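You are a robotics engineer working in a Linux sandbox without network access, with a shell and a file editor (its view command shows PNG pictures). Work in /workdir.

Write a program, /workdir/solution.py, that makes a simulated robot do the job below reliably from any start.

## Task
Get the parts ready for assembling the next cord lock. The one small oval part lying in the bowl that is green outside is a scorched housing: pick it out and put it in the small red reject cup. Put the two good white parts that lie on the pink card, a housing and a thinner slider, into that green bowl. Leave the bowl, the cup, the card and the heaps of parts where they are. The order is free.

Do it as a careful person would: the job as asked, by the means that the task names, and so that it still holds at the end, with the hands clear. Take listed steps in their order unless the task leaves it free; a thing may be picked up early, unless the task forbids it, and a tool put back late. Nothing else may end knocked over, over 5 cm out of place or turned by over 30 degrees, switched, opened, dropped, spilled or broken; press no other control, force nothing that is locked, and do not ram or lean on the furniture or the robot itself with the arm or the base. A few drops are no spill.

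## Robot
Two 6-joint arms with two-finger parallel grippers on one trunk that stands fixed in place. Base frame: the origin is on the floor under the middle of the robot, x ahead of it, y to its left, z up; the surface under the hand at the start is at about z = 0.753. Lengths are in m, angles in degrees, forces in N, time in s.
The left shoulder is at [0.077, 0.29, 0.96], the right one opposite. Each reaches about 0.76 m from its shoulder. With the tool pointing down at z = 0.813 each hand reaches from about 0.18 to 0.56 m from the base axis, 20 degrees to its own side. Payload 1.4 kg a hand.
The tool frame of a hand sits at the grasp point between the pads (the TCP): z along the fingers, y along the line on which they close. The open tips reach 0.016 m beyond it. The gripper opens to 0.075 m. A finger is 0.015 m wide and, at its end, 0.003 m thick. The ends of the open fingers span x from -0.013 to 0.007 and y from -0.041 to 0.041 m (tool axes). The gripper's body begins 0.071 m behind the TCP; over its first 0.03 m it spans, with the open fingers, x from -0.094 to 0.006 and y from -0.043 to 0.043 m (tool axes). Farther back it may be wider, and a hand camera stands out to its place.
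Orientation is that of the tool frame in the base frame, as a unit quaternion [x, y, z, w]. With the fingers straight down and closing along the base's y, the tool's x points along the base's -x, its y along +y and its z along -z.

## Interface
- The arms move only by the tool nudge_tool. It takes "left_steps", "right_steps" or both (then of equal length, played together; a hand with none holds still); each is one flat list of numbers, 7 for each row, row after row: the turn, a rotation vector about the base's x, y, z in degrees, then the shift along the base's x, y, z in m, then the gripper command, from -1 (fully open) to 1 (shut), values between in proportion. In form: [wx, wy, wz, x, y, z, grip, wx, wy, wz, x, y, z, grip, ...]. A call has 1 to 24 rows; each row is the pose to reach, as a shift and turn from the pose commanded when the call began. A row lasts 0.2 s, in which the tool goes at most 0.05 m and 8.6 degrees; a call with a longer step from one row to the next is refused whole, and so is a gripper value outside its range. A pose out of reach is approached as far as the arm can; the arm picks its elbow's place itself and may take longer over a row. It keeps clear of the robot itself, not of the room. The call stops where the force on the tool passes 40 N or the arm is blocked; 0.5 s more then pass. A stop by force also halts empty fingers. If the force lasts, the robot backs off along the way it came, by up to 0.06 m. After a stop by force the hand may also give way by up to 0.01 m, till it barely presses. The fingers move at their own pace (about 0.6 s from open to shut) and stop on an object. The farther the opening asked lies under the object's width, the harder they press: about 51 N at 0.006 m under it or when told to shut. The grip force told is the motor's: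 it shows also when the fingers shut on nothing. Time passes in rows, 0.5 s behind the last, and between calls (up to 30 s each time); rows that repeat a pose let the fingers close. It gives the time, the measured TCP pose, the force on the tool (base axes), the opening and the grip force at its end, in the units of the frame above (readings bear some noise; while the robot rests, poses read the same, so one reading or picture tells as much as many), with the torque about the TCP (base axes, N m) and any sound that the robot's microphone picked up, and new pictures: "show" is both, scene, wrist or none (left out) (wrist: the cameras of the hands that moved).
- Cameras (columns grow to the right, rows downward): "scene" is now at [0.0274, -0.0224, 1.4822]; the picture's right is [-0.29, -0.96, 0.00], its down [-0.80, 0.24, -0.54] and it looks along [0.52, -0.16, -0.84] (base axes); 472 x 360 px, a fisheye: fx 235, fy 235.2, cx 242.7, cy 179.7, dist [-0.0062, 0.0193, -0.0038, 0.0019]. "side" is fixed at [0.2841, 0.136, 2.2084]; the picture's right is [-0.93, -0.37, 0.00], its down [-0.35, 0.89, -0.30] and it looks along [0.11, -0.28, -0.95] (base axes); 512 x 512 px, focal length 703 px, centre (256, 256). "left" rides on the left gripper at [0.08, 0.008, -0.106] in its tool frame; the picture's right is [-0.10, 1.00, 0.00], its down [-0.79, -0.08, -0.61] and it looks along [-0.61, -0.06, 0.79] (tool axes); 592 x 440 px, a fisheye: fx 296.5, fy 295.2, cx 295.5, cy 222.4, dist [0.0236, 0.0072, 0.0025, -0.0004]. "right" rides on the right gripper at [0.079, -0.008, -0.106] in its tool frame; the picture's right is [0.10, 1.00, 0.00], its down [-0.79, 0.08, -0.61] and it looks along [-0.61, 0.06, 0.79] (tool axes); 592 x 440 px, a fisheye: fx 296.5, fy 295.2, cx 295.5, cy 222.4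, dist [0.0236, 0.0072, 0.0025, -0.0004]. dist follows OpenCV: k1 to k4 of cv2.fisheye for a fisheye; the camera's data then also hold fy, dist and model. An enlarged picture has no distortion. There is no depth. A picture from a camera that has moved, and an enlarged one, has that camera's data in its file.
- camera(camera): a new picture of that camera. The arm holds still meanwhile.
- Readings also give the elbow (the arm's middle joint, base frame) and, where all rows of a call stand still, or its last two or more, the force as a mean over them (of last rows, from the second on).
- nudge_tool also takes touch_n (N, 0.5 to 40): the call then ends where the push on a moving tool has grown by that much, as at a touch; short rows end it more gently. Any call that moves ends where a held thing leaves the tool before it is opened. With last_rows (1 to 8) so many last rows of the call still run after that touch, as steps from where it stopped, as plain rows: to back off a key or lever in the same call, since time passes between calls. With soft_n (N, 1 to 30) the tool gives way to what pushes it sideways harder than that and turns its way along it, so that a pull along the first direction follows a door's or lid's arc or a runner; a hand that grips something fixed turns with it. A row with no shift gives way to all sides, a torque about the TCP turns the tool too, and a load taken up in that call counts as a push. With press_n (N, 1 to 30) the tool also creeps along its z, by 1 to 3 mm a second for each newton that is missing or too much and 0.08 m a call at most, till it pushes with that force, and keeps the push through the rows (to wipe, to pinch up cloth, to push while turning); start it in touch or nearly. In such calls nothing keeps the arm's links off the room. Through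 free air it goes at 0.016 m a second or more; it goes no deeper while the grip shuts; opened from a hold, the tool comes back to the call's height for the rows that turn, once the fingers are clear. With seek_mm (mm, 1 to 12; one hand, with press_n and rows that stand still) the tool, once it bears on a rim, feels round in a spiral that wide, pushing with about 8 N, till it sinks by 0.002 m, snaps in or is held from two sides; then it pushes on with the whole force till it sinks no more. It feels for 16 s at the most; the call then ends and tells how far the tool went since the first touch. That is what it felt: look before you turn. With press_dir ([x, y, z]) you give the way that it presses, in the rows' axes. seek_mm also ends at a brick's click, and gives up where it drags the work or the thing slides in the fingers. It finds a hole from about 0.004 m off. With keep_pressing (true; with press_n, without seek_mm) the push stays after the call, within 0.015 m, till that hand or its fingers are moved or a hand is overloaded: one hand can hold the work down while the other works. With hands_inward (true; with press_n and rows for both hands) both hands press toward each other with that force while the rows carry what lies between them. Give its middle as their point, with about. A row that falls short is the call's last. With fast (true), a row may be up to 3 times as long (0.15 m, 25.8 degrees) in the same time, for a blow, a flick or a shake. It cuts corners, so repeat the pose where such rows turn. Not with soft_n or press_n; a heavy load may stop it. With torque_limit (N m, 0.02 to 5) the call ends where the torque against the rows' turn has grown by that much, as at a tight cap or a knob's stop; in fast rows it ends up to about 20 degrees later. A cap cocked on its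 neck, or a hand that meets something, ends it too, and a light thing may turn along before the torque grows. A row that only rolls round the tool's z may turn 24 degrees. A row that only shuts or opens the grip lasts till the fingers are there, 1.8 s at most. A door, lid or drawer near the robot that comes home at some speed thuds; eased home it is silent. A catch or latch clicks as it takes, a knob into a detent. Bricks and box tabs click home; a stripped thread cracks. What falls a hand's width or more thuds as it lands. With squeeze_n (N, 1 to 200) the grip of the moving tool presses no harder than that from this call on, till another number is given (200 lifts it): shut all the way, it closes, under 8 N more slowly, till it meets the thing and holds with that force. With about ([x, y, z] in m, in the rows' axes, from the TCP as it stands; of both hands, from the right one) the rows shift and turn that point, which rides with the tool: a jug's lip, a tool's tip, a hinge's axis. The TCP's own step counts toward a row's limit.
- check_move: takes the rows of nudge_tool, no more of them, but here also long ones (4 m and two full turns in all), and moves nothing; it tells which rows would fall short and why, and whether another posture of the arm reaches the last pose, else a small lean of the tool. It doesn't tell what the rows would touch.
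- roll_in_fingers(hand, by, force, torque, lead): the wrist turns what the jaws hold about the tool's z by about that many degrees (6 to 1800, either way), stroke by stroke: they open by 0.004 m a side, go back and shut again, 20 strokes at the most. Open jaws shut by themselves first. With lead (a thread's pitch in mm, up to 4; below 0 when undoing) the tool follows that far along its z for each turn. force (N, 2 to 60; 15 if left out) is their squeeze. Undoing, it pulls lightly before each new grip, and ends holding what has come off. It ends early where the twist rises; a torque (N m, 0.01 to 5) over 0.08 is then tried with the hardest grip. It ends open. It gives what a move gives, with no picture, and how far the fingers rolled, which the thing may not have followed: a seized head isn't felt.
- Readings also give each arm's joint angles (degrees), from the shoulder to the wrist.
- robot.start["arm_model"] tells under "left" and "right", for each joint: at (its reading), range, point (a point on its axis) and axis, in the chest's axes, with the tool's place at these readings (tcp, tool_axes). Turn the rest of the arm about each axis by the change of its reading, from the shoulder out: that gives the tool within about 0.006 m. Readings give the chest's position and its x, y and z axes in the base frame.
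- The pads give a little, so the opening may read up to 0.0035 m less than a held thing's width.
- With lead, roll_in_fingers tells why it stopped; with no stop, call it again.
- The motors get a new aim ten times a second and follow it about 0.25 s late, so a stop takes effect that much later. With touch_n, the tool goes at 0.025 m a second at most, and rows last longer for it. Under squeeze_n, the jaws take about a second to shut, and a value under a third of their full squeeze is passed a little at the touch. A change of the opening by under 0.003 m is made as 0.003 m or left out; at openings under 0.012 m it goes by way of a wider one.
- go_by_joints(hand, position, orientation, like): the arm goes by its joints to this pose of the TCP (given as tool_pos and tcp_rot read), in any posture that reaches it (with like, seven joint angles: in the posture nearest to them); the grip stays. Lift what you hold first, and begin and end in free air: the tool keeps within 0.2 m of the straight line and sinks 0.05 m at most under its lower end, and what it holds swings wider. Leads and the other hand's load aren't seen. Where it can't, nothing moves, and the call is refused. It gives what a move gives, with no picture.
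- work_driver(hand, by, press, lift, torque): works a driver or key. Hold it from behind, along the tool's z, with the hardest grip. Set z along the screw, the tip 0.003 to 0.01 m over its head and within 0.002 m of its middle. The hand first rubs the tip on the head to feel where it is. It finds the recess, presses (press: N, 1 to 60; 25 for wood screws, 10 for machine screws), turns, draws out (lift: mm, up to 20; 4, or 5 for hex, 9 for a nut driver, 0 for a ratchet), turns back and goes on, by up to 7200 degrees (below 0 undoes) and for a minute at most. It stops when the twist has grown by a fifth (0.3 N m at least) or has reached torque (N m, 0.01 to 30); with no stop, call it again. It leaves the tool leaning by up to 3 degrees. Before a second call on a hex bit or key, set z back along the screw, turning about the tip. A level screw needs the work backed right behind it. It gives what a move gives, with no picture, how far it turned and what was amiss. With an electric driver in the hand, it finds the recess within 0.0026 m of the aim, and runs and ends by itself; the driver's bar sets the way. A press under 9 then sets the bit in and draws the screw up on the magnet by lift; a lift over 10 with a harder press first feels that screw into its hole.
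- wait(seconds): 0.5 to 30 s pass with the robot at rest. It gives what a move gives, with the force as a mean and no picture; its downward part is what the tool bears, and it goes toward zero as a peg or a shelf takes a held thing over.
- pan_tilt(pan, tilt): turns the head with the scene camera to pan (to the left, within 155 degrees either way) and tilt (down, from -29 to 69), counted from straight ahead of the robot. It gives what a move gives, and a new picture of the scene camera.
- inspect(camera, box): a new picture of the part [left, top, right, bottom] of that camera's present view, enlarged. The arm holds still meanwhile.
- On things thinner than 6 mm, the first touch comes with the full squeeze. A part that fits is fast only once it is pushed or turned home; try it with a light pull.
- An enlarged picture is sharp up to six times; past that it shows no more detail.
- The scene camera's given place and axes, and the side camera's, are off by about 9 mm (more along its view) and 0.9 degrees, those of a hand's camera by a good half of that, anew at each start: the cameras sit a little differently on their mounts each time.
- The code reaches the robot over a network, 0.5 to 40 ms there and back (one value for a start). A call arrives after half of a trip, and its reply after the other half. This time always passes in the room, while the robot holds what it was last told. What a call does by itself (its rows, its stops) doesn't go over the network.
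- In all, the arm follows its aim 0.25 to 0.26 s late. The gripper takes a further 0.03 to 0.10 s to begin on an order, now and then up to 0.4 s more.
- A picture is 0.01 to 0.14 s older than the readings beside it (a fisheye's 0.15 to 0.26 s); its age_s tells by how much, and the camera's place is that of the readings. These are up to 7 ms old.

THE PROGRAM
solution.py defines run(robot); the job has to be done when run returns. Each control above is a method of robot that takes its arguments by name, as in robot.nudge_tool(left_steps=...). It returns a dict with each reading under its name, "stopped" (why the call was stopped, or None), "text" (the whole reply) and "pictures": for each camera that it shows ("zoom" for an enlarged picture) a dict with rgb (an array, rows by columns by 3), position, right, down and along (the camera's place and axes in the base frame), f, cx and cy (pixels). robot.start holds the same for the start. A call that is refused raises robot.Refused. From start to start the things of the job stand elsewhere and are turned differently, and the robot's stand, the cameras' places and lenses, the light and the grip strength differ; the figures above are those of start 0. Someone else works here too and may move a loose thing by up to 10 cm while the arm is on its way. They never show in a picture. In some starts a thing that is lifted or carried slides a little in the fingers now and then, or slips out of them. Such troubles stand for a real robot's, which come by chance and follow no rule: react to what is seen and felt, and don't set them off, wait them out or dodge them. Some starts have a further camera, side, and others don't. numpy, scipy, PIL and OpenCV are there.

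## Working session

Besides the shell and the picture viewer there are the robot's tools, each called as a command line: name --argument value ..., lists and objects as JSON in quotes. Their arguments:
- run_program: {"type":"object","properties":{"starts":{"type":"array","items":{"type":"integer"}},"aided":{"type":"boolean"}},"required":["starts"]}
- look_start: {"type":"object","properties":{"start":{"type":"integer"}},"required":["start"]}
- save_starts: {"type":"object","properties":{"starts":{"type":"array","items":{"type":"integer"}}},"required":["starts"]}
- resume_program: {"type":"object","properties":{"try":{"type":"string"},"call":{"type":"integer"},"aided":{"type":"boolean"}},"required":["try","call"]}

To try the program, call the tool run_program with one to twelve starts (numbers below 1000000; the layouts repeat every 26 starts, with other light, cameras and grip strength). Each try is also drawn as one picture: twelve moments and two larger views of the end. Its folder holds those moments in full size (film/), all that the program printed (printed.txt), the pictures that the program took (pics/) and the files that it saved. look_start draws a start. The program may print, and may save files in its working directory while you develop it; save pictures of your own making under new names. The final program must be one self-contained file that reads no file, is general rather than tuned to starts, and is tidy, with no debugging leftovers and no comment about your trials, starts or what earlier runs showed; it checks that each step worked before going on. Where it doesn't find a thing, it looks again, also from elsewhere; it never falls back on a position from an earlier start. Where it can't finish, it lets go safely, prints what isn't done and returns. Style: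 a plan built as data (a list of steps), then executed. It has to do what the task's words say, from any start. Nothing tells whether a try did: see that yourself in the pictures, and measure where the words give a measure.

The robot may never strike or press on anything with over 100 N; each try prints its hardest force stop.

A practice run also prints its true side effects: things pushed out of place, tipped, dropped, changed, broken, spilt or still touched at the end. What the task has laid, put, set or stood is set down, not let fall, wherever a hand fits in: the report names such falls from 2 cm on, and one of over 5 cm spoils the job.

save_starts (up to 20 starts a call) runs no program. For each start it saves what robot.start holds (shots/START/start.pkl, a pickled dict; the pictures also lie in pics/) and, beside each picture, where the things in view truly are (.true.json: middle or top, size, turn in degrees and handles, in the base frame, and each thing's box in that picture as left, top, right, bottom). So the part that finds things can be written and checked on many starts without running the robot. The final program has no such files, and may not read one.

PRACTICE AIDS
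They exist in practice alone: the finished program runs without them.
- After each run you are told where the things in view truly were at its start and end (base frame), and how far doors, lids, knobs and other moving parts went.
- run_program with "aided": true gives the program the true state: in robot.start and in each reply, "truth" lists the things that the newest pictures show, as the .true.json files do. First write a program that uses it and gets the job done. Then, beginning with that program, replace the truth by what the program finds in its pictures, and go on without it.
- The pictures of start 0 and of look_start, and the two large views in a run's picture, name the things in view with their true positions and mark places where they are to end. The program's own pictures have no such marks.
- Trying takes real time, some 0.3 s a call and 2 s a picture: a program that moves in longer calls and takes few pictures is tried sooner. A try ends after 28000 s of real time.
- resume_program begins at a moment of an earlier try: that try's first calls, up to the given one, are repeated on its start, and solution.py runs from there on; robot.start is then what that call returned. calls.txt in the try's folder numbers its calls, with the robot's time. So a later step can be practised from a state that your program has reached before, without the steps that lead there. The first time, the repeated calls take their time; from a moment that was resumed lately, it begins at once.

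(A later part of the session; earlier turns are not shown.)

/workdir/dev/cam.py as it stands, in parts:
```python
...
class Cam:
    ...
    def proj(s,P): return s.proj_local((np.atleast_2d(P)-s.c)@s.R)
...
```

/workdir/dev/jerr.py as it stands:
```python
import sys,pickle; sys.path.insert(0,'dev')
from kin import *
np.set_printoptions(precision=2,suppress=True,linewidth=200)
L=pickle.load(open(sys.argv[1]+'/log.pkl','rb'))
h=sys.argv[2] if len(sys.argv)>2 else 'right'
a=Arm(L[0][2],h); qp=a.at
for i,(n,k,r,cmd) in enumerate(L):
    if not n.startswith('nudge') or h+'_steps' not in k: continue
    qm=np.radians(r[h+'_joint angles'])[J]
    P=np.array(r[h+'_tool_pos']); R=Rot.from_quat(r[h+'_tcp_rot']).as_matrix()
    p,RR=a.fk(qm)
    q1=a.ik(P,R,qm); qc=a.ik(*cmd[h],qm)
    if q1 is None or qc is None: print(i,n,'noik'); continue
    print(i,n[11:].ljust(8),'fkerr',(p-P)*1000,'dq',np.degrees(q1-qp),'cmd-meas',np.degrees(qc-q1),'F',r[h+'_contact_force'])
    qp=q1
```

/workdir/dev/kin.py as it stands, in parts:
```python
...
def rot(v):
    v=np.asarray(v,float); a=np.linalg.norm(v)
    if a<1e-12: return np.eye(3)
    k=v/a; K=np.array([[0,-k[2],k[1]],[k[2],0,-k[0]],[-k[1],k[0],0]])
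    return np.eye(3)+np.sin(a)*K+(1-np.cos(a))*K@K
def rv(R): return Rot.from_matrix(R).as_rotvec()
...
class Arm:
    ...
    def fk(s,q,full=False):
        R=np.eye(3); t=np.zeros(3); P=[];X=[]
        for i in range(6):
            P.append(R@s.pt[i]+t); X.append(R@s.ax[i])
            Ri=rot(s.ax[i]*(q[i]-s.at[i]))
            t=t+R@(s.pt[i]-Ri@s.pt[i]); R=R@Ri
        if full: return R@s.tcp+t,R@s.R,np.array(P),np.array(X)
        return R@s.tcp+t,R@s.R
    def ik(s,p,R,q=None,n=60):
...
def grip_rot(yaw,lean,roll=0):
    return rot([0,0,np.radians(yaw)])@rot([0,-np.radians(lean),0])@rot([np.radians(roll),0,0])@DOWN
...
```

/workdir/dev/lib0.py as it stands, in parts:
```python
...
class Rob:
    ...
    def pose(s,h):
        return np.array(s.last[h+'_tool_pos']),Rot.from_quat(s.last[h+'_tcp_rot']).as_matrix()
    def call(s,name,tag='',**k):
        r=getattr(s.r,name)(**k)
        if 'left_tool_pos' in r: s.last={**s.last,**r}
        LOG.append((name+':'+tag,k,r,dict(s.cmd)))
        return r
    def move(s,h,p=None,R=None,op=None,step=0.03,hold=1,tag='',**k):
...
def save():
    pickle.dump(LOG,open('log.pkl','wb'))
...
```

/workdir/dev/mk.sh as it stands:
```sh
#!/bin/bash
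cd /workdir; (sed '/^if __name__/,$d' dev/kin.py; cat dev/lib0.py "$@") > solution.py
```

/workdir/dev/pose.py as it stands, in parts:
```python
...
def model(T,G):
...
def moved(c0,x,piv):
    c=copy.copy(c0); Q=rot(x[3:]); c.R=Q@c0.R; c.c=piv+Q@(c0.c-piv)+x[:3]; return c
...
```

View /workdir/dev/m1.png

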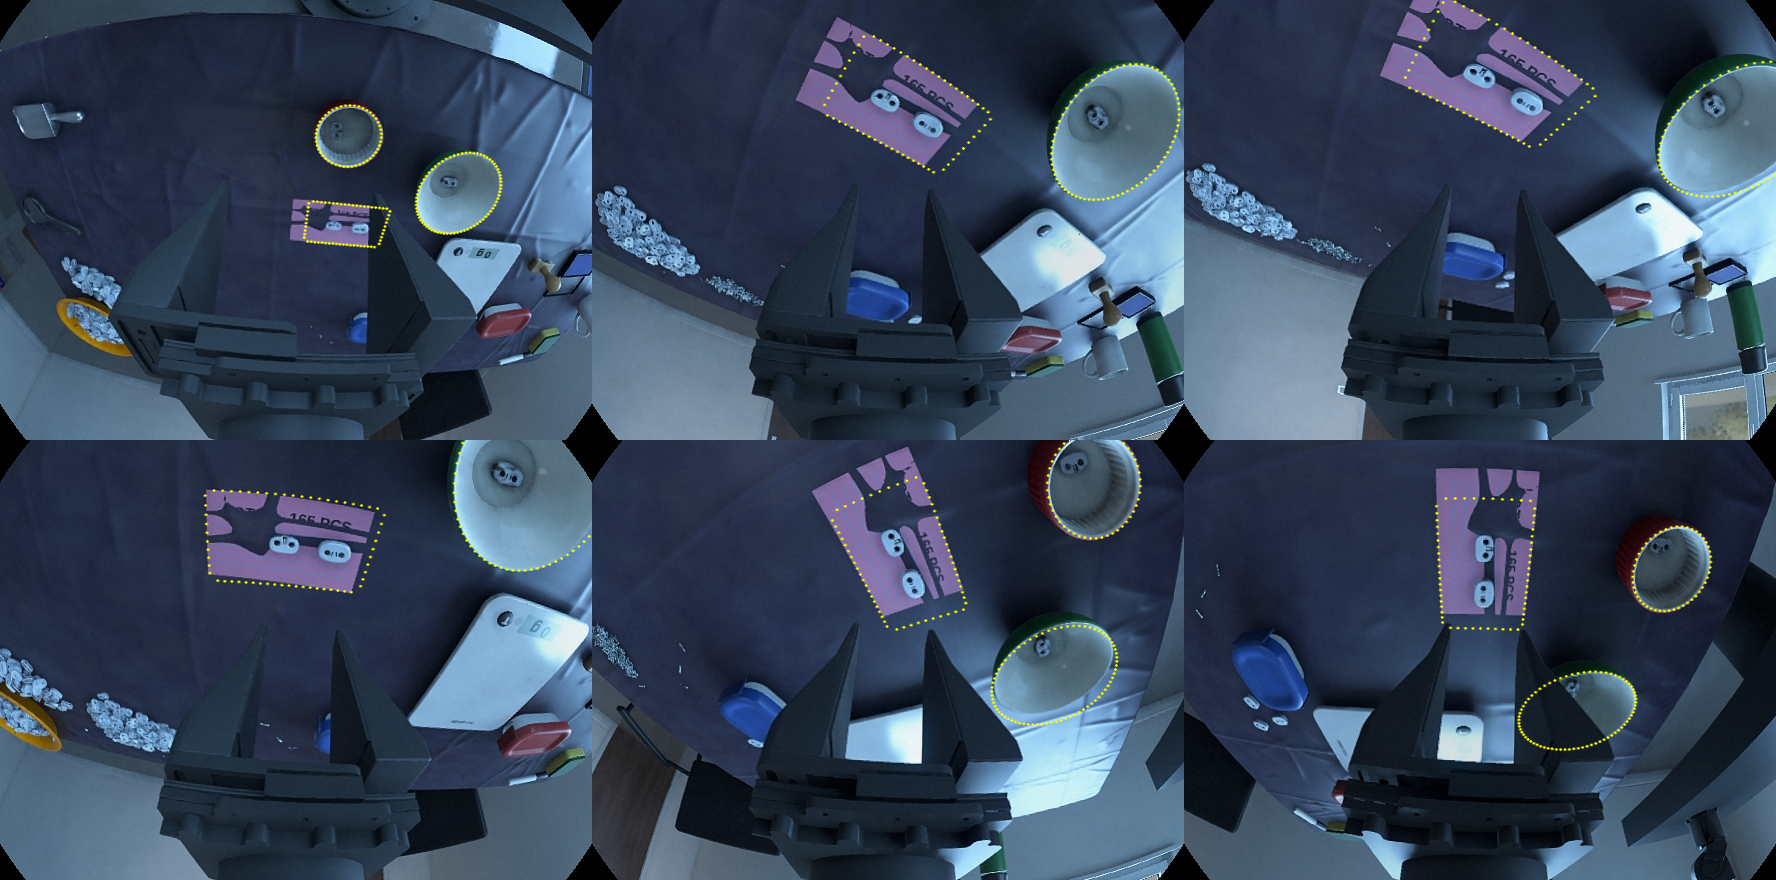

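```bash
cd /workdir; python3 - <<'E'
import numpy as np
np.save('dev/G.npy',np.array([0.0615,0.7995,0.0372,0.7855,0.0,-0.04,0.0625,0.035,0.0]))
E
cat > dev/geo.py <<'E'
import sys; sys.path.insert(0,'dev')
from pose import *
from scipy.sparse import lil_matrix
G=np.load('dev/G.npy'); D=[]
for d in sys.argv[1:]:
    T=pickle.load(open(d+'/log.pkl','rb'))[0][2]['truth']
    for i,h,r,x,O,n in pickle.load(open(d+'/poses.pkl','rb')):
        if n>60: D.append((T,Cam(r['pictures'][h]),np.array(r[h+'_tool_pos']),x,O))
def res1(G,k,x):
    T,c0,piv,_,O=D[k]; M=model(T,G); c=moved(c0,x,piv)
    return np.concatenate([((c.proj(M[n][0][o[0]])-o[1])*o[2]).sum(1) for n,o in O.items()])
def res(v): return np.concatenate([res1(v[:9],k,v[9+6*k:15+6*k]) for k in range(len(D))])
v=np.r_[G,np.concatenate([d[3] for d in D])]
ns=[len(res1(G,k,D[k][3])) for k in range(len(D))]; S=lil_matrix((sum(ns),len(v))); S[:,:9]=1; a=0
for k,n in enumerate(ns): S[a:a+n,9+6*k:15+6*k]=1; a+=n
s=least_squares(res,v,jac_sparsity=S,loss='cauchy',f_scale=0.5,x_scale='jac',max_nfev=60)
print(len(D),np.round(s.x[:9],5).tolist(),np.median(np.abs(s.fun))); np.save('dev/G.npy',s.x[:9])
E
for k in 1 2; do (python3 dev/pose.py runs/005_start4 1 >/dev/null & python3 dev/pose.py runs/005_start0 1 >/dev/null; wait); python3 dev/geo.py runs/005_start4 runs/005_start0; done; python3 dev/pose.py runs/005_start4 1
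```

```text
40 [0.06154, 0.79951, 0.03779, 0.78583, -0.00078, -0.04004, 0.06287, 0.0368, -0.00178] 0.24643619019667368
43 [0.06151, 0.79983, 0.038, 0.78641, -0.0011, -0.04023, 0.06306, 0.03789, -0.00135] 0.2248275553021399
0 l 99 d [-8.74  4.01  5.99] w [ 1.52 -4.82  4.11] w_tool [-1.48 -4.78 -4.18]
0 r 160 d [ 1.08 -8.93  1.69] w [-2.99  0.85 -1.15] w_tool [2.99 0.85 1.15]
5 r 93 d [ -1.41 -11.71   0.98] w [-2.14  1.39 -1.69] w_tool [1.56 2.21 1.44]
6 r 59 d [-5.43 -5.42 -3.58] w [-4.6   0.45 -3.46] w_tool [4.95 2.51 1.57]
7 r 87 d [-3.12 -7.59  0.54] w [-2.65  1.35 -1.5 ] w_tool [2.8  1.49 1.02]
8 r 110 d [ -0.74 -11.67   1.31] w [-2.89  1.1  -1.75] w_tool [0.69 3.08 1.63]
9 r 124 d [ -0.07 -10.94   3.19] w [-2.94  0.48 -1.57] w_tool [-0.18  2.97  1.57]
10 r 72 d [-2.07 -8.86  2.33] w [-2.6   1.07 -1.46] w_tool [1.92 2.17 1.3 ]
11 r 68 d [-2.87 -8.22 -0.09] w [-3.35  1.32 -1.88] w_tool [2.72 2.73 1.26]
13 r 116 d [  1.89 -14.58   1.22] w [-3.55  0.44 -1.39] w_tool [2.3  2.91 0.99]
14 r 83 d [  6.5  -15.32   1.98] w [-3.26  0.17 -1.59] w_tool [-0.13  3.26  1.58]
15 r 128 d [ -0.46 -12.98   0.16] w [-3.61  0.21 -0.82] w_tool [3.46 1.32 0.28]
16 r 111 d [  3.59 -15.66   1.97] w [-3.76  0.16 -1.44] w_tool [2.57 2.87 1.19]
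18 r 88 d [  0.98 -11.62   3.59] w [-3.12  0.6  -1.08] w_tool [2.27 2.3  0.9 ]
19 r 136 d [-1.19 -9.32  1.78] w [-3.3   0.75 -1.23] w_tool [3.49 0.52 0.67]
20 r 111 d [  3.23 -14.01   2.15] w [-3.17  0.72 -1.45] w_tool [0.36 3.25 1.41]
23 l 65 d [-16.04  -6.37   5.  ] w [-4.3  -1.53  3.24] w_tool [ 0.27 -4.01 -3.9 ]
24 l 55 d [-14.74 -13.12   3.59] w [-4.9  -1.89  3.08] w_tool [ 1.99 -3.28 -4.72]
25 l 88 d [-14.41  -0.61   4.44] w [-2.87 -1.09  3.05] w_tool [-2.12 -3.   -2.28]
26 l 76 d [-14.42  -7.67   3.38] w [-4.08 -1.76  3.35] w_tool [ 0.2  -4.05 -3.82]
27 l 88 d [-17.44  -3.74   7.9 ] w [-4.37 -1.63  3.19] w_tool [-0.03 -4.16 -3.82]
29 l 128 d [-15.    -9.58   5.43] w [-2.8 -3.3  4.2] w_tool [-0.22 -4.3  -4.22]
30 l 103 d [-9.75 -0.88  5.8 ] w [-2.68 -2.67  4.69] w_tool [-2.66 -3.   -4.49]
31 l 158 d [-13.78 -14.91   6.5 ] w [-3.02 -3.53  4.23] w_tool [ 2.1  -3.96 -4.4 ]
32 l 114 d [-13.53  -7.56   5.76] w [-2.85 -3.38  4.69] w_tool [-0.26 -4.39 -4.71]
34 l 127 d [-17.    -7.7    1.65] w [-3.7  -1.78  4.13] w_tool [-0.19 -4.08 -4.16]
35 l 138 d [-17.84 -14.96   2.77] w [-4.29 -2.14  4.22] w_tool [ 2.33 -3.28 -4.96]
36 l 95 d [-11.85  -0.46   3.33] w [-3.1  -1.49  4.21] w_tool [-2.84 -2.89 -3.62]
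```

```bash
cd /workdir; (for s in 5 9 13; do python3 dev/pose.py runs/005_start$s 1 >/dev/null; done & for s in 0 4 10; do python3 dev/pose.py runs/005_start$s 1 >/dev/null; done; wait); python3 dev/geo.py runs/005_start4 runs/005_start0 runs/005_start5 runs/005_start9
cat > dev/kfit.py <<'E'
import sys; sys.path.insert(0,'dev')
from pose import *
G=np.load('dev/G.npy')
def feats(a,q):
    p,R,P,X=a.fk(q,True)
    m=[0,0,1.2,0.8,0.4,0.9]; pts=[P[0],P[1],(P[1]+P[2])/2+0.3*(P[2]-P[1]),(P[2]+P[3])/2+0.3*(P[3]-P[2]),P[4],P[5]+R@[0,0,0.04]]
    own=[0,0,1,2,4,5]
    tau=np.zeros(6)
    for mm,pt,o in zip(m,pts,own):
        for j in range(o+1): tau[j]+=X[j]@np.cross(pt-P[j],[0,0,-9.8*mm])
    return tau
def run(d,h,mode):
    L=pickle.load(open(d+'/log.pkl','rb')); T=L[0][2]['truth']; M=model(T,G); a=Arm(L[0][2],h); D=[]
    for i,hh,r,x,O,n in pickle.load(open(d+'/poses.pkl','rb')):
        if hh!=h or n<55: continue
        piv=np.array(r[h+'_tool_pos']); Rt=Rot.from_quat(r[h+'_tcp_rot']).as_matrix()
        q=a.ik(piv,Rt,np.radians(r[h+'_joint angles'])[J]); c0=Cam(r['pictures'][h])
        qc=a.ik(*L[i][3][h],q) if i else q
        if qc is None: qc=q
        D.append((q,c0,piv,Rt,O,x,feats(a,q),np.tanh(np.degrees(qc-q)/0.15),i))
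    def cam(v,k):
        q,c0,piv,Rt,O,x,tau,sg,i=D[k]
        dq=v[:6]+v[12:18]*tau+v[18:24]*sg
        p1,R1=a.fk(q+dq); p0,R0=a.fk(q); Q=R1@R0.T
        c=copy.copy(c0); c.R=Q@Rt@rot(v[9:12])@Rt.T@c0.R; c.c=p1+Q@(c0.c-p0+Rt@v[6:9])
        c.R=rot(v[27:30])@c.R; c.c=a.pt[0]+rot(v[27:30])@(c.c-a.pt[0])+v[24:27]
        return c
    sig=np.r_[[0.05]*6,[0.005]*3,[0.01]*3,[0.02 if 'g' in mode else 1e-7]*6,[0.01 if 'b' in mode else 1e-7]*6,[0.005 if 'm' in mode else 1e-7]*3,[0.01 if 'm' in mode else 1e-7]*3]
    def res(u):
        v=u*sig; o=[]
        for k in range(len(D)):
            c=cam(v,k); o+= [((c.proj(M[n][0][e[0]])-e[1])*e[2]).sum(1)*0.3 for n,e in D[k][4].items()]
        return np.concatenate(o+[u*0.3])
    s=least_squares(res,np.zeros(30),loss='soft_l1',f_scale=0.5,max_nfev=15); s=least_squares(res,s.x,loss='cauchy',f_scale=0.2,max_nfev=15); v=s.x*sig
    E=[]
    for k in range(len(D)):
        c=cam(v,k); q,c0,piv,Rt,O,x=D[k][:6]; c2=moved(c0,x,piv); loc=c0.R.T@(piv-c0.c)
        E.append(np.r_[(c2.c+c2.R@loc-c.c-c.R@loc)*1000,np.degrees(rv(c2.R@c.R.T))])
    print(d[-7:],h[0],mode,len(D),'px',round(np.median(np.abs(s.fun))/0.3,2),'mad',np.median(np.abs(E),0),'\n    off',np.degrees(v[:6]),'cam',v[6:9]*1000,np.degrees(v[9:12]),*(['g',np.degrees(v[12:18])] if 'g' in mode else []),*(['b',np.degrees(v[18:24])] if 'b' in mode else []),*(['m',v[24:27]*1000,np.degrees(v[27:30])] if 'm' in mode else []))
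if __name__=='__main__':
    for s in sys.argv[2:]:
        for h in('right','left'):
            for mode in sys.argv[1].split(','): run('runs/005_start'+s,h,mode)
E
python3 dev/kfit.py o,g,gb,gm 4 > dev/o1.txt & python3 dev/kfit.py o,g,gb,gm 5 > dev/o2.txt; wait; cat dev/o1.txt dev/o2.txt
```

```text
97 [0.06141, 0.80012, 0.03812, 0.78661, -0.00089, -0.04057, 0.06328, 0.03802, -0.00383] 0.1794879550289364
_start4 r o 15 px 0.82 mad [0.88 2.61 1.27 0.38 0.21 0.17] 
    off [-0.16  1.1   0.17  0.93  2.28  1.17] cam [ -1.74  -3.04 -11.97] [0.07 0.5  0.04]
_start4 r g 15 px 0.74 mad [0.71 2.4  1.7  0.39 0.35 0.24] 
    off [-0.05  3.22 -0.27  2.34  2.38  1.33] cam [ 2.27 -3.07 -7.96] [ 0.06 -0.13  0.06] g [-0.   -0.11 -0.39  1.15  0.35 -0.  ]
_start4 r gb 15 px 0.72 mad [0.76 0.98 2.   0.28 0.12 0.41] 
    off [-0.66  1.42  1.53  3.21  1.87  0.88] cam [2.18 0.05 1.39] [ 0.45 -0.12 -0.05] g [ 0.   -0.03 -0.87  3.03 -1.94 -0.  ] b [-0.19 -0.09 -0.25 -0.27 -0.3  -0.21]
_start4 r gm 15 px 0.45 mad [0.41 0.88 0.79 0.25 0.23 0.16] 
    off [ 0.39  3.22 -0.16  2.38  1.51  1.64] cam [ 4.13 -0.83 -5.44] [ 0.35 -0.81  0.11] g [ 0.   -0.03 -0.03  0.44  5.63  0.  ] m [11.21 -0.79  0.68] [ 0.62 -1.88  0.02]
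_start4 l o 13 px 1.31 mad [1.18 1.8  1.29 0.35 0.31 0.22] 
    off [ 0.56 -0.99  1.95 -4.02 -1.16  4.72] cam [15.04 -6.11 -7.01] [-1.13 -1.23 -0.02]
_start4 l g 13 px 0.81 mad [1.79 1.75 0.95 0.63 0.79 0.35] 
    off [ 0.28 -6.99  2.09 -6.33 -1.44  4.3 ] cam [10.24 -5.21 -3.95] [-0.7  -0.08 -0.01] g [ 0.    0.3   0.72 -0.29  0.09  0.  ]
_start4 l gb 13 px 0.69 mad [2.05 1.72 0.78 0.73 0.79 0.41] 
    off [ 0.36 -6.91  2.58 -6.55 -1.42  4.35] cam [ 8.22 -4.68 -4.12] [-0.7  -0.28 -0.01] g [-0.    0.28  0.73 -0.28  2.15  0.  ] b [-0.13  0.04 -0.05  0.02 -0.08  0.08]
_start4 l gm 13 px 0.43 mad [0.41 0.58 0.44 0.22 0.16 0.15] 
    off [ 0.01 -2.94 -0.9  -5.61 -0.97  4.42] cam [ 8.62 -3.44 -7.99] [-0.31  0.71 -0.01] g [-0.    0.17  0.72 -0.68 -2.34 -0.  ] m [-11.73   0.23  -2.6 ] [ 0.27 -1.3   0.  ]
_start5 r o 15 px 0.7 mad [0.46 1.22 1.72 0.3  0.39 0.26] 
    off [-0.87  1.44 -0.16  0.89  0.36 -2.84] cam [ -0.3   -0.39 -15.7 ] [-0.52  0.6   0.  ]
_start5 r g 15 px 0.64 mad [0.59 1.29 2.04 0.38 0.22 0.3 ] 
    off [-0.76  2.66 -1.36  1.93  0.53 -2.68] cam [ 4.47 -0.38 -8.69] [-0.64  0.29  0.05] g [-0.   -0.1  -0.16  1.35 -0.81 -0.  ]
_start5 r gb 15 px 0.6 mad [0.63 1.35 1.47 0.39 0.23 0.3 ] 
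    off [-0.79  1.76 -1.08  2.26  0.34 -2.78] cam [ 3.16 -0.47 -5.07] [-0.58  0.06  0.06] g [ 0.   -0.05 -0.19  1.5  -0.46  0.  ] b [-0.12 -0.08 -0.08 -0.11 -0.25 -0.12]
_start5 r gm 15 px 0.33 mad [0.42 1.06 0.69 0.35 0.2  0.21] 
    off [-0.05  1.26  0.1   2.28  0.61 -2.15] cam [ 6.21 -0.39 -5.3 ] [-0.62 -0.18  0.08] g [-0.    0.01 -0.15  1.05  0.08  0.  ] m [ 9.29  1.29 -2.34] [ 0.58 -0.89 -0.  ]
_start5 l o 12 px 0.74 mad [1.09 0.97 0.43 0.16 0.25 0.38] 
    off [ 0.04  1.56 -1.91  1.5   1.01  1.64] cam [ 1.76 -2.23 -4.65] [-0.46 -0.58 -0.04]
_start5 l g 12 px 0.69 mad [0.63 1.29 0.62 0.23 0.1  0.2 ] 
    off [ 0.24  0.38 -2.71  0.48  1.39  1.66] cam [ 0.41 -0.58 -2.23] [-0.07 -0.21 -0.07] g [-0.    0.    0.44  0.1  -0.87  0.  ]
_start5 l gb 12 px 0.4 mad [0.29 0.61 0.5  0.16 0.11 0.18] 
    off [ 0.15  0.01 -1.62  0.78  1.04  1.49] cam [ 0.32 -1.08 -3.1 ] [-0.41 -0.41 -0.02] g [ 0.    0.07  0.17  0.04 -0.29  0.  ] b [-0.18 -0.08 -0.06 -0.1  -0.13 -0.05]
_start5 l gm 12 px 0.53 mad [0.62 1.06 0.46 0.21 0.13 0.08] 
    off [ 0.54 -0.3   0.78  0.67  0.58  1.86] cam [ 1.71 -1.12  0.81] [-0.23 -0.61 -0.03] g [ 0.    0.09 -0.11  0.72  0.91  0.  ] m [ 7.03  0.15 -0.27] [-0.06 -1.22 -0.02]
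```

```bash
cd /workdir; cat > dev/jstat.py <<'E'
import sys,pickle,glob; sys.path.insert(0,'dev')
from kin import *
np.set_printoptions(precision=2,suppress=True,linewidth=200)
for d in sorted(glob.glob('runs/005_*')):
  L=pickle.load(open(d+'/log.pkl','rb'))
  for h in('right','left'):
    a=Arm(L[0][2],h); qp=a.at; E=[];S=[]
    for i,(n,k,r,cmd) in enumerate(L):
        if not n.startswith('nudge') or h+'_steps' not in k: continue
        qm=np.radians(r[h+'_joint angles'])[J]
        q1=a.ik(np.array(r[h+'_tool_pos']),Rot.from_quat(r[h+'_tcp_rot']).as_matrix(),qm); qc=a.ik(*cmd[h],qm)
        if q1 is None or qc is None: continue
        E.append(np.degrees(qc-q1)); S.append(np.degrees(q1-qp)); qp=q1
    E=np.array(E);S=np.array(S)
    up=[np.median(E[S[:,j]>2,j]) if (S[:,j]>2).any() else np.nan for j in range(6)]; dn=[np.median(E[S[:,j]<-2,j]) if (S[:,j]<-2).any() else np.nan for j in range(6)]
    print(d[-7:],h[0],'up',np.array(up),'dn',np.array(dn),'max',E.max(0),'min',E.min(0))
E
python3 dev/jstat.py
cat > dev/cstat.py <<'E'
import sys,glob; sys.path.insert(0,'dev')
from pose import *
G=np.load('dev/G.npy')
for d in sorted(glob.glob('runs/005_*')):
  T=pickle.load(open(d+'/log.pkl','rb'))[0][2]['truth']; f=lambda n:np.array([t for t in T if t['name']==n][0]['centre'])
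  b,cu,sl=f('weighing bowl'),f('reject cup'),f('cord lock slider')
  for hh in('right','left'):
    A={}
    for i,h,r,x,O,n in pickle.load(open(d+'/poses.pkl','rb')):
        if h!=hh or n<60 or i==0: continue
        c=moved(Cam(r['pictures'][h]),x,np.array(r[h+'_tool_pos'])); im=cv2.blur(c.rgb.astype(np.float32),(3,3))+4
        u=c.c[:2]-b[:2]; u/=np.linalg.norm(u); v=c.c[:2]-cu[:2]; v/=np.linalg.norm(v)
        P=dict(cloth=[sl[0]-0.055,sl[1],0.75],pink=[sl[0]+0.025,sl[1],0.751],part=[sl[0]+0.004,sl[1]+0.04,0.757],white=[*(b[:2]-u*0.05),0.785],green=[*(b[:2]+u*0.062),0.795],red=[*(cu[:2]+v*0.04),0.778])
        for k,p in P.items():
            q=c.proj(np.array(p))[0]
            if 5<q[0]<585 and 5<q[1]<185:
                R,Gr,B=im[int(q[1]+.5),int(q[0]+.5)]; A.setdefault(k,[]).append([np.log(R/Gr),np.log(B/Gr),np.log(Gr)])
    m={k:np.median(v,0) for k,v in A.items()}
    print(d[-7:],hh[0],'cloth',m['cloth'],*[f'{k} {m[k]-m["cloth"]}' for k in ('pink','part','white','green','red') if k in m])
E
python3 dev/cstat.py
```

```text
_start0 r up [0.15 0.76 0.44 0.09 0.21 0.21] dn [ 0.04 -0.73 -0.44 -0.29 -0.36 -0.34] max [0.51 1.64 0.78 0.92 0.41 0.38] min [-0.4  -1.18 -2.27 -0.53 -0.66 -0.54]
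_start0 l up [0.1  0.7  0.01 0.39 0.29 0.34] dn [-0.16 -0.55 -0.68 -0.11 -0.53 -0.36] max [0.33 1.28 0.75 1.22 0.43 0.5 ] min [-0.64 -1.4  -1.8  -0.46 -0.59 -0.76]
start10 r up [0.1  0.93 0.06 0.65 0.3  0.31] dn [-0.12 -0.65 -1.02  0.18 -0.39 -0.29] max [0.26 1.04 0.79 1.33 0.61 0.49] min [-0.25 -0.98 -1.73 -0.36 -0.66 -0.52]
start10 l up [0.17 0.54 0.34 0.23 0.26 0.19] dn [-0.28 -0.97 -0.47 -0.45 -0.22 -0.23] max [0.33 0.87 0.84 0.57 0.46 0.36] min [-0.4  -1.34 -0.88 -0.65 -0.42 -0.62]
start13 r up [0.18 0.63 0.17 0.17 0.25 0.09] dn [-0.29 -0.47 -0.51 -0.26 -0.25 -0.27] max [0.26 1.45 0.62 1.06 0.45 0.49] min [-0.35 -1.28 -1.92 -0.41 -0.46 -0.58]
start13 l up [0.25 0.8  0.16 0.3  0.35 0.3 ] dn [-0.   -0.66 -0.45 -0.24 -0.22 -0.45] max [0.33 1.55 0.73 0.46 0.49 0.51] min [-0.18 -1.14 -1.75 -0.6  -0.66 -0.64]
_start4 r up [0.27 0.77 0.53 0.27 0.33 0.28] dn [-0.16 -0.86 -0.51 -0.34 -0.27 -0.28] max [0.36 1.34 1.37 1.07 0.59 0.59] min [-0.26 -1.17 -1.38 -1.08 -0.56 -0.45]
_start4 l up [0.07 0.64 0.07 0.19 0.32 0.16] dn [-0.28 -0.45 -0.37 -0.14 -0.45 -0.24] max [0.3  1.29 0.72 0.98 0.41 0.58] min [-0.45 -1.07 -1.3  -0.4  -0.78 -0.51]
_start5 r up [-0.01  0.99 -0.04  0.52  0.23  0.04] dn [ 0.12 -0.43 -0.91  0.01 -0.37 -0.34] max [0.37 1.21 0.58 1.44 0.31 0.49] min [-0.3  -1.28 -2.58 -0.44 -0.6  -0.56]
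_start5 l up [0.16 0.66 0.08 0.21 0.49 0.35] dn [-0.26 -0.82 -0.3  -0.21 -0.49 -0.4 ] max [0.26 1.08 0.94 1.01 0.59 0.73] min [-0.36 -1.14 -1.45 -0.95 -0.67 -0.51]
_start9 r up [ 0.03  0.6  -0.04  0.42  0.25  0.29] dn [-0.12 -0.53 -0.64 -0.1  -0.32 -0.43] max [0.33 0.75 0.69 0.74 0.57 0.5 ] min [-0.23 -0.83 -1.09 -0.58 -0.57 -0.69]
_start9 l up [0.21 0.86 0.01 0.2  0.28 0.28] dn [-0.19 -0.87 -0.89 -0.07 -0.23 -0.22] max [0.39 1.05 0.82 1.   0.6  0.48] min [-0.31 -1.36 -1.27 -0.52 -0.77 -0.41]
_start0 r cloth [-0.13  0.37  4.17] pink [ 0.33 -0.01  0.79] part [-0.09 -0.2   1.2 ] white [-0.08 -0.26  0.91] green [-0.92 -0.68 -0.16] red [ 1.04 -0.08 -1.06]
_start0 l cloth [-0.12  0.36  4.19] pink [ 0.26 -0.02  0.8 ] part [-0.06 -0.22  1.16] white [-0.13 -0.27  1.27] green [-0.32 -0.09 -0.03] red [ 1.13 -0.15 -0.36]
start10 r cloth [-0.15  0.36  4.02] pink [ 0.37 -0.01  0.85] part [-0.06 -0.18  1.25] white [-0.04 -0.24  0.95] green [-0.97 -0.68 -0.27] red [ 1.17  0.04 -1.33]
start10 l cloth [-0.08  0.37  4.02] pink [ 0.31 -0.04  0.94] part [-0.11 -0.22  1.34] green [-0.42 -0.28  0.17] red [ 1.14 -0.19 -0.15]
start13 r cloth [-0.13  0.36  3.86] pink [ 0.39 -0.    0.89] part [-0.09 -0.16  1.34] white [-0.04 -0.24  1.16] green [-0.91 -0.74 -0.26] red [ 1.11 -0.01 -1.27]
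start13 l cloth [-0.14  0.4   3.99] pink [ 0.34 -0.01  0.91] part [-0.11 -0.18  1.33] green [-0.51 -0.38  0.23] red [ 1.16 -0.18 -0.31]
_start4 r cloth [-0.23  0.4   3.81] pink [ 0.39 -0.01  0.93] part [-0.07 -0.16  1.37] white [-0.03 -0.27  0.98] green [-0.69 -0.58  0.14] red [ 1.22 -0.06 -1.06]
_start4 l cloth [-0.13  0.39  3.87] pink [ 0.33 -0.02  0.98] part [-0.13 -0.18  1.39] white [-0.1  -0.27  1.46] green [-0.58 -0.4   0.29] red [ 1.17 -0.2  -0.3 ]
_start5 r cloth [-0.22  0.41  3.98] pink [ 0.38 -0.    0.84] part [-0.07 -0.15  1.25] white [-0.05 -0.25  0.86] green [-0.91 -0.66 -0.2 ] red [ 1.25  0.06 -1.31]
_start5 l cloth [-0.13  0.4   3.77] pink [ 0.35 -0.01  0.97] part [-0.11 -0.18  1.4 ] green [-0.33 -0.1   0.04] red [ 1.17 -0.2  -0.17]
_start9 r cloth [-0.18  0.35  3.85] pink [0.37 0.   0.94] part [-0.09 -0.14  1.39] white [-0.04 -0.27  0.97] green [-1.01 -0.72 -0.21] red [ 1.1  -0.03 -1.11]
_start9 l cloth [-0.13  0.36  3.77] pink [ 0.35 -0.03  1.02] part [-0.12 -0.19  1.43] green [-0.38 -0.23  0.  ] red [ 1.2  -0.2  -0.25]
```

```bash
cd /workdir; cat > dev/e4.py <<'E'
def run(robot):
    try: go(robot)
    finally: save()
def go(robot):
    r=Rob(robot); h='right'; a=Arm(robot.start,h); rng=np.random.default_rng(1)
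    DB=np.radians([0.27,0.8,0.55,0.4,0.35,0.35])
    def qm():
        return a.ik(*r.pose(h),np.radians(r.last[h+'_joint angles'])[J])
    def send(qs,tag):
        p0,R0=r.cmd[h]; rows=[]
        for q in qs:
            p,R=a.fk(q); rows+=list(np.degrees(rv(R@R0.T)))+list(p-p0)+[0.0]
        r.cmd[h]=(p,R)
        r.call('nudge_tool',tag,right_steps=[float(x) for x in rows])
    r.move('left',[0.25,0.42,1.03],op=0.035,step=0.045)
    R=grip_rot(0,20); c=np.array([0.53,-0.06,0.82])
    r.move(h,c,R,op=0.0375)
    for mode in ('int','comp','comp.7','dither','dither2'):
        res=[]
        for k in range(7):
            t=c+rng.uniform(-1,1,3)*[0.005,0.005,0.008]; qt=a.ik(t,R,qm()); es=[]
            for it in range(3):
                q=qm(); e=qt-q; qc=a.ik(*r.cmd[h],q)
                if mode=='int': send([qc+e]*2,mode)
                elif mode.startswith('comp'):
                    g=1 if mode=='comp' else 0.7
                    s=np.sign(e)*(np.abs(e)>np.radians(0.06))
                    held=qc-q
                    new=np.where(s==0,qt,qt+s*np.maximum(g*DB,s*held*(it>0)))
                    send([new]*2,mode)
                elif mode=='dither':
                    if it: break
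                    send([qt+DB*x for x in (2,-1.8,1.5,-1.2,1,-0.8,0.6,-0.4,0,0)],mode)
                else:
                    if it: break
                    send([qt+DB*x for x in (1.6,1.6,-1.3,-1.3,1,1,-0.8,-0.8,0.6,0.6,-0.3,-0.3,0,0)],mode)
                es.append((r.pose(h)[0]-t)*1000)
            res.append(es)
        res=np.array(res)
        print(mode,'rms',np.round(np.sqrt((res**2).mean(0)),1).tolist(),'max',np.round(np.abs(res).max(0)[-1],1))
E
dev/mk.sh dev/e4.py
```

```text
(no output)
```

run_program --starts '[0,2]'

```text
start 0: the program ran to its end; ended at 106 s after 79 calls; force stops 0; side effects: none; picture: runs/006_start0/film.png
truly, at the start (base frame, m): scorched cord lock housing middle [0.43, 0.05, 0.761], turned 90.0 degrees; reject cup middle [0.309, -0.125, 0.768], turned 66.0 degrees; cord lock housing middle [0.53, -0.06, 0.754], turned 90.0 degrees; weighing bowl middle [0.43, 0.05, 0.775], turned 90.0 degrees; cord lock slider middle [0.531, -0.1, 0.753], turned 90.0 degrees; cord lock housing middle [0.77, -0.613, 0.768], turned 10.0 degrees; cord lock housing middle [0.745, -0.606, 0.766], turned -152.0 degrees; cord lock housing middle [0.759, -0.588, 0.769], turned 123.0 degrees; cord lock housing middle [0.783, -0.588, 0.767], turned 174.0 degrees; cord lock housing middle [0.742, -0.579, 0.765], turned 139.0 degrees; cord lock housing middle [0.712, -0.606, 0.759], turned -32.0 degrees; cord lock housing middle [0.764, -0.565, 0.77], turned 23.0 degrees; cord lock housing middle [0.752, -0.536, 0.757], turned -139.0 degrees; cord lock housing middle [0.742, -0.557, 0.76], turned 6.0 degrees; cord lock housing middle [0.725, -0.614, 0.768], turned 114.0 degrees; cord lock housing middle [0.759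, -0.532, 0.763], turned -93.0 degrees
truly, at the end (base frame, m): scorched cord lock housing middle [0.43, 0.05, 0.761], turned 90.0 degrees; reject cup middle [0.309, -0.125, 0.768], turned 66.0 degrees; cord lock housing middle [0.53, -0.06, 0.754], turned 90.0 degrees; weighing bowl middle [0.43, 0.05, 0.775], turned 90.0 degrees; cord lock slider middle [0.531, -0.1, 0.753], turned 90.0 degrees; cord lock housing middle [0.731, -0.571, 0.753], turned 145.0 degrees; cord lock housing middle [0.77, -0.613, 0.768], turned 10.0 degrees; cord lock housing middle [0.745, -0.606, 0.766], turned -152.0 degrees; cord lock housing middle [0.759, -0.588, 0.769], turned 123.0 degrees; cord lock housing middle [0.783, -0.588, 0.767], turned 174.0 degrees; cord lock housing middle [0.742, -0.579, 0.765], turned 139.0 degrees; cord lock housing middle [0.712, -0.606, 0.759], turned -32.0 degrees; cord lock housing middle [0.731, -0.626, 0.766], turned -59.0 degrees; cord lock housing middle [0.764, -0.565, 0.77], turned 23.0 degrees; cord lock housing middle [0.752, -0.536, 0.757], turned -139.0 degrees; cord lock housing middle [0.742, -0.557, 0.76], turned 6.0 degrees
 t 2.2 cmd [0.25 0.42 1.03] err mm [-0.6 -2.  -0.7] deg [0.6 0.  0.1] F [-3.0, -1.5, -2.3] op 0.035 0.1 None
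 t 5.1 cmd [ 0.53 -0.06  0.82] err mm [-1.8 -2.2  3.6] deg [ 0.4  0.1 -0.1] F [-5.8, -5.0, -1.0] op 0.0381 0.0 None
int rms [[2.8, 1.7, 6.1], [1.2, 1.3, 2.6], [0.8, 1.0, 1.2]] max [1.7 1.8 2.4]
comp rms [[0.9, 0.9, 1.6], [1.5, 0.9, 2.4], [1.8, 1.2, 3.9]] max [2.7 1.6 6.6]
comp.7 rms [[1.1, 1.0, 3.3], [0.9, 0.8, 2.4], [1.1, 1.0, 2.4]] max [1.9 1.6 4.4]
dither rms [[1.3, 1.3, 2.7]] max [3.  2.  4.1]
dither2 rms [[1.4, 0.9, 2.4]] max [1.9 1.5 4.9]

start 2: the program ran to its end; ended at 105 s after 79 calls; force stops 0; side effects: none; picture: runs/006_start2/film.png
truly, at the start (base frame, m): scorched cord lock housing middle [0.43, 0.05, 0.761], turned 90.0 degrees; reject cup middle [0.333, -0.137, 0.768], turned -126.0 degrees; cord lock housing middle [0.53, -0.06, 0.754], turned 90.0 degrees; weighing bowl middle [0.43, 0.05, 0.775], turned 90.0 degrees; cord lock slider middle [0.531, -0.1, 0.753], turned 90.0 degrees; cord lock housing middle [0.77, -0.613, 0.768], turned 10.0 degrees; cord lock housing middle [0.745, -0.606, 0.766], turned -152.0 degrees; cord lock housing middle [0.737, -0.595, 0.76], turned -102.0 degrees; cord lock housing middle [0.77, -0.577, 0.763], turned 168.0 degrees; cord lock housing middle [0.759, -0.588, 0.769], turned 123.0 degrees; cord lock housing middle [0.783, -0.588, 0.767], turned 174.0 degrees; cord lock housing middle [0.742, -0.579, 0.765], turned 139.0 degrees; cord lock housing middle [0.712, -0.606, 0.759], turned -32.0 degrees; cord lock housing middle [0.764, -0.565, 0.77], turned 23.0 degrees; cord lock housing middle [0.752, -0.536, 0.757], turned -139.0 degrees; cord lock housing middle [0.742, -0.557, 0.76], turned 6.0 degrees
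truly, at the end (base frame, m): scorched cord lock housing middle [0.43, 0.05, 0.761], turned 90.0 degrees; reject cup middle [0.333, -0.137, 0.768], turned -126.0 degrees; cord lock housing middle [0.53, -0.06, 0.754], turned 90.0 degrees; weighing bowl middle [0.43, 0.05, 0.775], turned 90.0 degrees; cord lock slider middle [0.531, -0.1, 0.753], turned 90.0 degrees; cord lock housing middle [0.731, -0.571, 0.753], turned 145.0 degrees; cord lock housing middle [0.77, -0.613, 0.768], turned 10.0 degrees; cord lock housing middle [0.745, -0.606, 0.766], turned -152.0 degrees; cord lock housing middle [0.737, -0.595, 0.76], turned -102.0 degrees; cord lock housing middle [0.77, -0.577, 0.763], turned 168.0 degrees; cord lock housing middle [0.759, -0.588, 0.769], turned 123.0 degrees; cord lock housing middle [0.783, -0.588, 0.767], turned 174.0 degrees; cord lock housing middle [0.742, -0.579, 0.765], turned 139.0 degrees; cord lock housing middle [0.712, -0.606, 0.759], turned -32.0 degrees; cord lock housing middle [0.731, -0.626, 0.766], turned -59.0 degrees; cord lock housing middle [0.764, -0.565, 0.77], turned 23.0 degrees
 t 2.2 cmd [0.25 0.42 1.03] err mm [2.8 2.7 0.7] deg [0.6 0.  0.2] F [-1.7, -2.2, -3.6] op 0.035 0.1 None
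 t 5.1 cmd [ 0.53 -0.06  0.82] err mm [-2.  -3.2  5.8] deg [ 0.4  0.1 -0.4] F [-5.8, -3.6, -0.3] op 0.038 0.1 None
int rms [[1.2, 2.1, 4.8], [1.5, 1.1, 3.3], [1.1, 0.7, 2.4]] max [2.  1.2 3.4]
comp rms [[0.9, 1.0, 2.2], [1.6, 1.1, 2.5], [1.4, 0.9, 1.8]] max [2.7 1.7 3.3]
comp.7 rms [[0.8, 0.6, 3.2], [1.0, 0.6, 1.8], [1.0, 1.1, 1.4]] max [1.3 1.6 2.5]
dither rms [[1.3, 0.8, 2.6]] max [1.9 1.2 4.4]
dither2 rms [[1.1, 1.1, 2.9]] max [1.6 1.9 6. ]
```

```bash
cd /workdir; python3 dev/jerr.py runs/006_start0 | sed 's/fkerr \[[^]]*\]//' | sed -n '2,12p;23,37p;44,52p;65,69p'
```

```text
3 int       dq [ 0.6   2.43 -2.31  0.04  0.59  0.17] cmd-meas [ 0.32  0.88 -0.98  0.22  0.34  0.39] F [-1.9, -1.7, 1.0]
4 int       dq [ 0.04  0.01 -0.16  0.04  0.03  0.49] cmd-meas [ 0.36  0.62 -0.51  0.13  0.25  0.22] F [-1.2, -2.0, 0.7]
5 int       dq [ 0.1  -0.03  0.09 -0.1  -0.09 -0.  ] cmd-meas [ 0.29  0.4  -0.15  0.15  0.24  0.05] F [6.3, 2.2, -0.3]
6 int       dq [-0.35  0.01 -0.24  0.7  -0.06 -0.65] cmd-meas [-0.28  0.14 -0.5   0.32  0.03 -0.29] F [-2.0, -0.1, -0.3]
7 int       dq [-0.74 -0.06 -0.22 -0.12 -0.04 -0.54] cmd-meas [-0.11 -0.08 -0.62  0.6  -0.13 -0.1 ] F [3.5, 2.1, 0.4]
8 int       dq [ 0.08  0.05 -0.13  0.46 -0.    0.23] cmd-meas [-0.02 -0.34 -0.6   0.43 -0.3  -0.13] F [0.5, 0.5, -1.1]
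9 int       dq [ 0.16 -0.26 -0.2   0.26 -0.14 -0.06] cmd-meas [ 0.07 -0.63 -0.32  0.24 -0.27  0.05] F [5.7, 1.8, 0.0]
10 int       dq [ 0.02  0.01  0.01 -0.01  0.01  0.02] cmd-meas [ 0.13 -0.94 -0.04  0.06 -0.26  0.21] F [3.7, 2.3, -1.0]
11 int       dq [ 0.01  0.19 -0.38  0.44  0.01  0.03] cmd-meas [ 0.18 -1.41  0.58 -0.55 -0.25  0.33] F [1.0, -0.3, -2.0]
12 int       dq [ 0.74 -2.26  3.33 -2.01 -0.04  0.56] cmd-meas [ 0.24 -1.32  1.1  -0.58  0.03  0.63] F [7.3, 3.9, -0.5]
13 int       dq [ 0.06 -0.49  1.74 -0.78  0.15  0.66] cmd-meas [ 0.24 -0.74 -0.11  0.17  0.16  0.27] F [1.9, 1.6, -1.3]
24 comp      dq [ 0.28  0.21 -1.43  1.24  0.29  0.58] cmd-meas [ 0.23  1.1  -0.89  0.51  0.15  0.22] F [-5.5, -3.0, 0.1]
25 comp      dq [-0.05  0.74 -1.06  0.7  -0.25 -0.21] cmd-meas [ 0.01  0.66 -0.18 -0.08 -0.3  -0.26] F [-11.8, -5.2, -0.1]
26 comp      dq [-0.06 -0.54  2.03 -1.46  0.05  0.4 ] cmd-meas [ 0.07 -0.68 -0.79  0.48  0.    0.04] F [4.1, 3.2, -1.1]
27 comp      dq [-0.05  1.85 -3.07  0.69 -0.05 -0.32] cmd-meas [-0.    1.78 -2.34  1.38  0.02 -0.46] F [-6.5, -3.9, -0.3]
28 comp      dq [ 0.1   1.76 -3.03  1.82  0.08 -0.21] cmd-meas [-0.11  0.99 -1.07  0.53 -0.07 -0.35] F [-4.5, -3.0, -1.0]
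29 comp      dq [-0.2  -0.63  2.37 -1.47 -0.27  0.21] cmd-meas [-0.18 -0.94 -0.59  0.23 -0.15  0.24] F [7.0, 4.3, -1.6]
30 comp      dq [-0.19 -3.5   4.22 -1.28  0.2  -0.27] cmd-meas [-0.18 -0.65 -0.33  0.21  0.29 -0.38] F [6.5, 3.2, -0.1]
31 comp      dq [ 0.26  0.25 -1.34  1.22 -0.01  0.04] cmd-meas [ 0.09  0.71 -0.1  -0.2  -0.05 -0.07] F [-5.7, -3.2, 0.8]
32 comp      dq [-0.3  -0.3   1.44 -1.42 -0.06 -0.08] cmd-meas [-0.15 -0.6  -0.42  0.41  0.01 -0.34] F [2.9, 2.8, -0.3]
33 comp      dq [ 0.    1.   -1.46  0.44 -0.05 -0.34] cmd-meas [-0.05  0.87 -0.4   0.22  0.   -0.17] F [-6.0, -4.2, 0.1]
34 comp      dq [ 0.02  0.57  0.2  -0.4  -0.02  0.17] cmd-meas [-0.07  0.36  0.5  -0.17  0.03  0.37] F [-2.7, -1.6, 1.4]
35 comp      dq [-0.1  -0.35  0.12  0.02  0.09 -0.02] cmd-meas [-0.24 -0.94 -0.74  0.62 -0.06  0.03] F [2.1, 1.9, -2.8]
36 comp      dq [ 0.34  0.89 -3.01  1.98 -0.03  0.45] cmd-meas [ 0.32  1.07 -1.28  0.93  0.09  0.28] F [-7.3, -5.9, -0.4]
37 comp      dq [-0.07  1.03 -1.91  1.21  0.15 -0.29] cmd-meas [ 0.11  0.32 -0.11  0.27  0.28 -0.13] F [3.9, 1.4, -0.3]
38 comp      dq [ 0.07 -0.54  1.85 -1.02 -0.22  0.24] cmd-meas [ 0.32 -1.   -0.15 -0.04 -0.19  0.33] F [1.4, -0.1, -1.4]
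45 comp.7    dq [-0.47  0.84 -2.2   0.72  0.04 -0.41] cmd-meas [-0.32  0.9  -0.25 -0.14  0.   -0.61] F [-4.2, -1.7, 1.4]
46 comp.7    dq [-0.11  0.56  0.41 -0.56  0.05 -0.55] cmd-meas [-0.34  0.67  0.11 -0.14 -0.05 -0.42] F [-4.8, -2.3, 0.4]
47 comp.7    dq [ 0.01 -0.07  0.1   0.1  -0.01  0.26] cmd-meas [-0.03 -0.69 -0.78  0.33 -0.03  0.18] F [-4.9, -2.7, -1.4]
48 comp.7    dq [ 0.12  0.11 -0.69  0.4  -0.1   0.24] cmd-meas [ 0.32  0.53 -0.18 -0.44  0.16  0.22] F [2.8, 1.5, 0.4]
49 comp.7    dq [ 0.18 -0.13  0.59 -0.75  0.19  0.01] cmd-meas [ 0.27  0.1  -0.01 -0.12  0.21 -0.04] F [2.9, 1.2, 0.8]
50 comp.7    dq [-0.16 -0.    0.05  0.25 -0.18  0.01] cmd-meas [ 0.11  0.66 -0.82  0.35  0.15 -0.05] F [-5.5, -2.3, 0.3]
51 comp.7    dq [ 0.48 -0.18  0.99 -0.64  0.33  0.33] cmd-meas [ 0.31 -0.77  0.13 -0.17  0.21  0.34] F [4.9, 1.8, -0.8]
52 comp.7    dq [ 0.26 -0.2  -0.3   0.28  0.06  0.11] cmd-meas [ 0.17 -0.78 -0.33  0.11 -0.1   0.32] F [5.7, 2.5, -0.8]
53 comp.7    dq [-0.29  0.05  0.03 -0.11 -0.31 -0.01] cmd-meas [-0.03 -0.05 -0.01 -0.33 -0.03 -0.  ] F [-0.3, 0.0, -1.2]
66 dither    dq [ 0.4   2.66 -3.3   0.97  0.14  0.52] cmd-meas [ 0.13  0.09 -0.66  0.23  0.02 -0.25] F [-2.1, -1.9, 0.5]
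67 dither    dq [ 0.22 -2.21  1.94 -0.08  0.06 -0.17] cmd-meas [-0.02  0.14 -0.43  0.32 -0.02 -0.01] F [-1.3, -0.1, -0.8]
68 dither    dq [-0.69  1.95 -3.05  0.87 -0.17 -0.8 ] cmd-meas [-0.2  -0.19  0.77 -0.45 -0.12 -0.05] F [2.6, 1.5, 0.1]
69 dither    dq [-0.07 -0.12  0.5  -0.4  -0.1   0.17] cmd-meas [ 0.18  0.08 -0.41  0.54  0.07  0.07] F [3.0, 1.5, 0.2]
70 dither    dq [ 0.78 -1.85  2.88 -0.26  0.27  0.68] cmd-meas [ 0.1  -0.41 -0.12  0.06  0.02  0.06] F [4.7, 2.7, -0.7]
```

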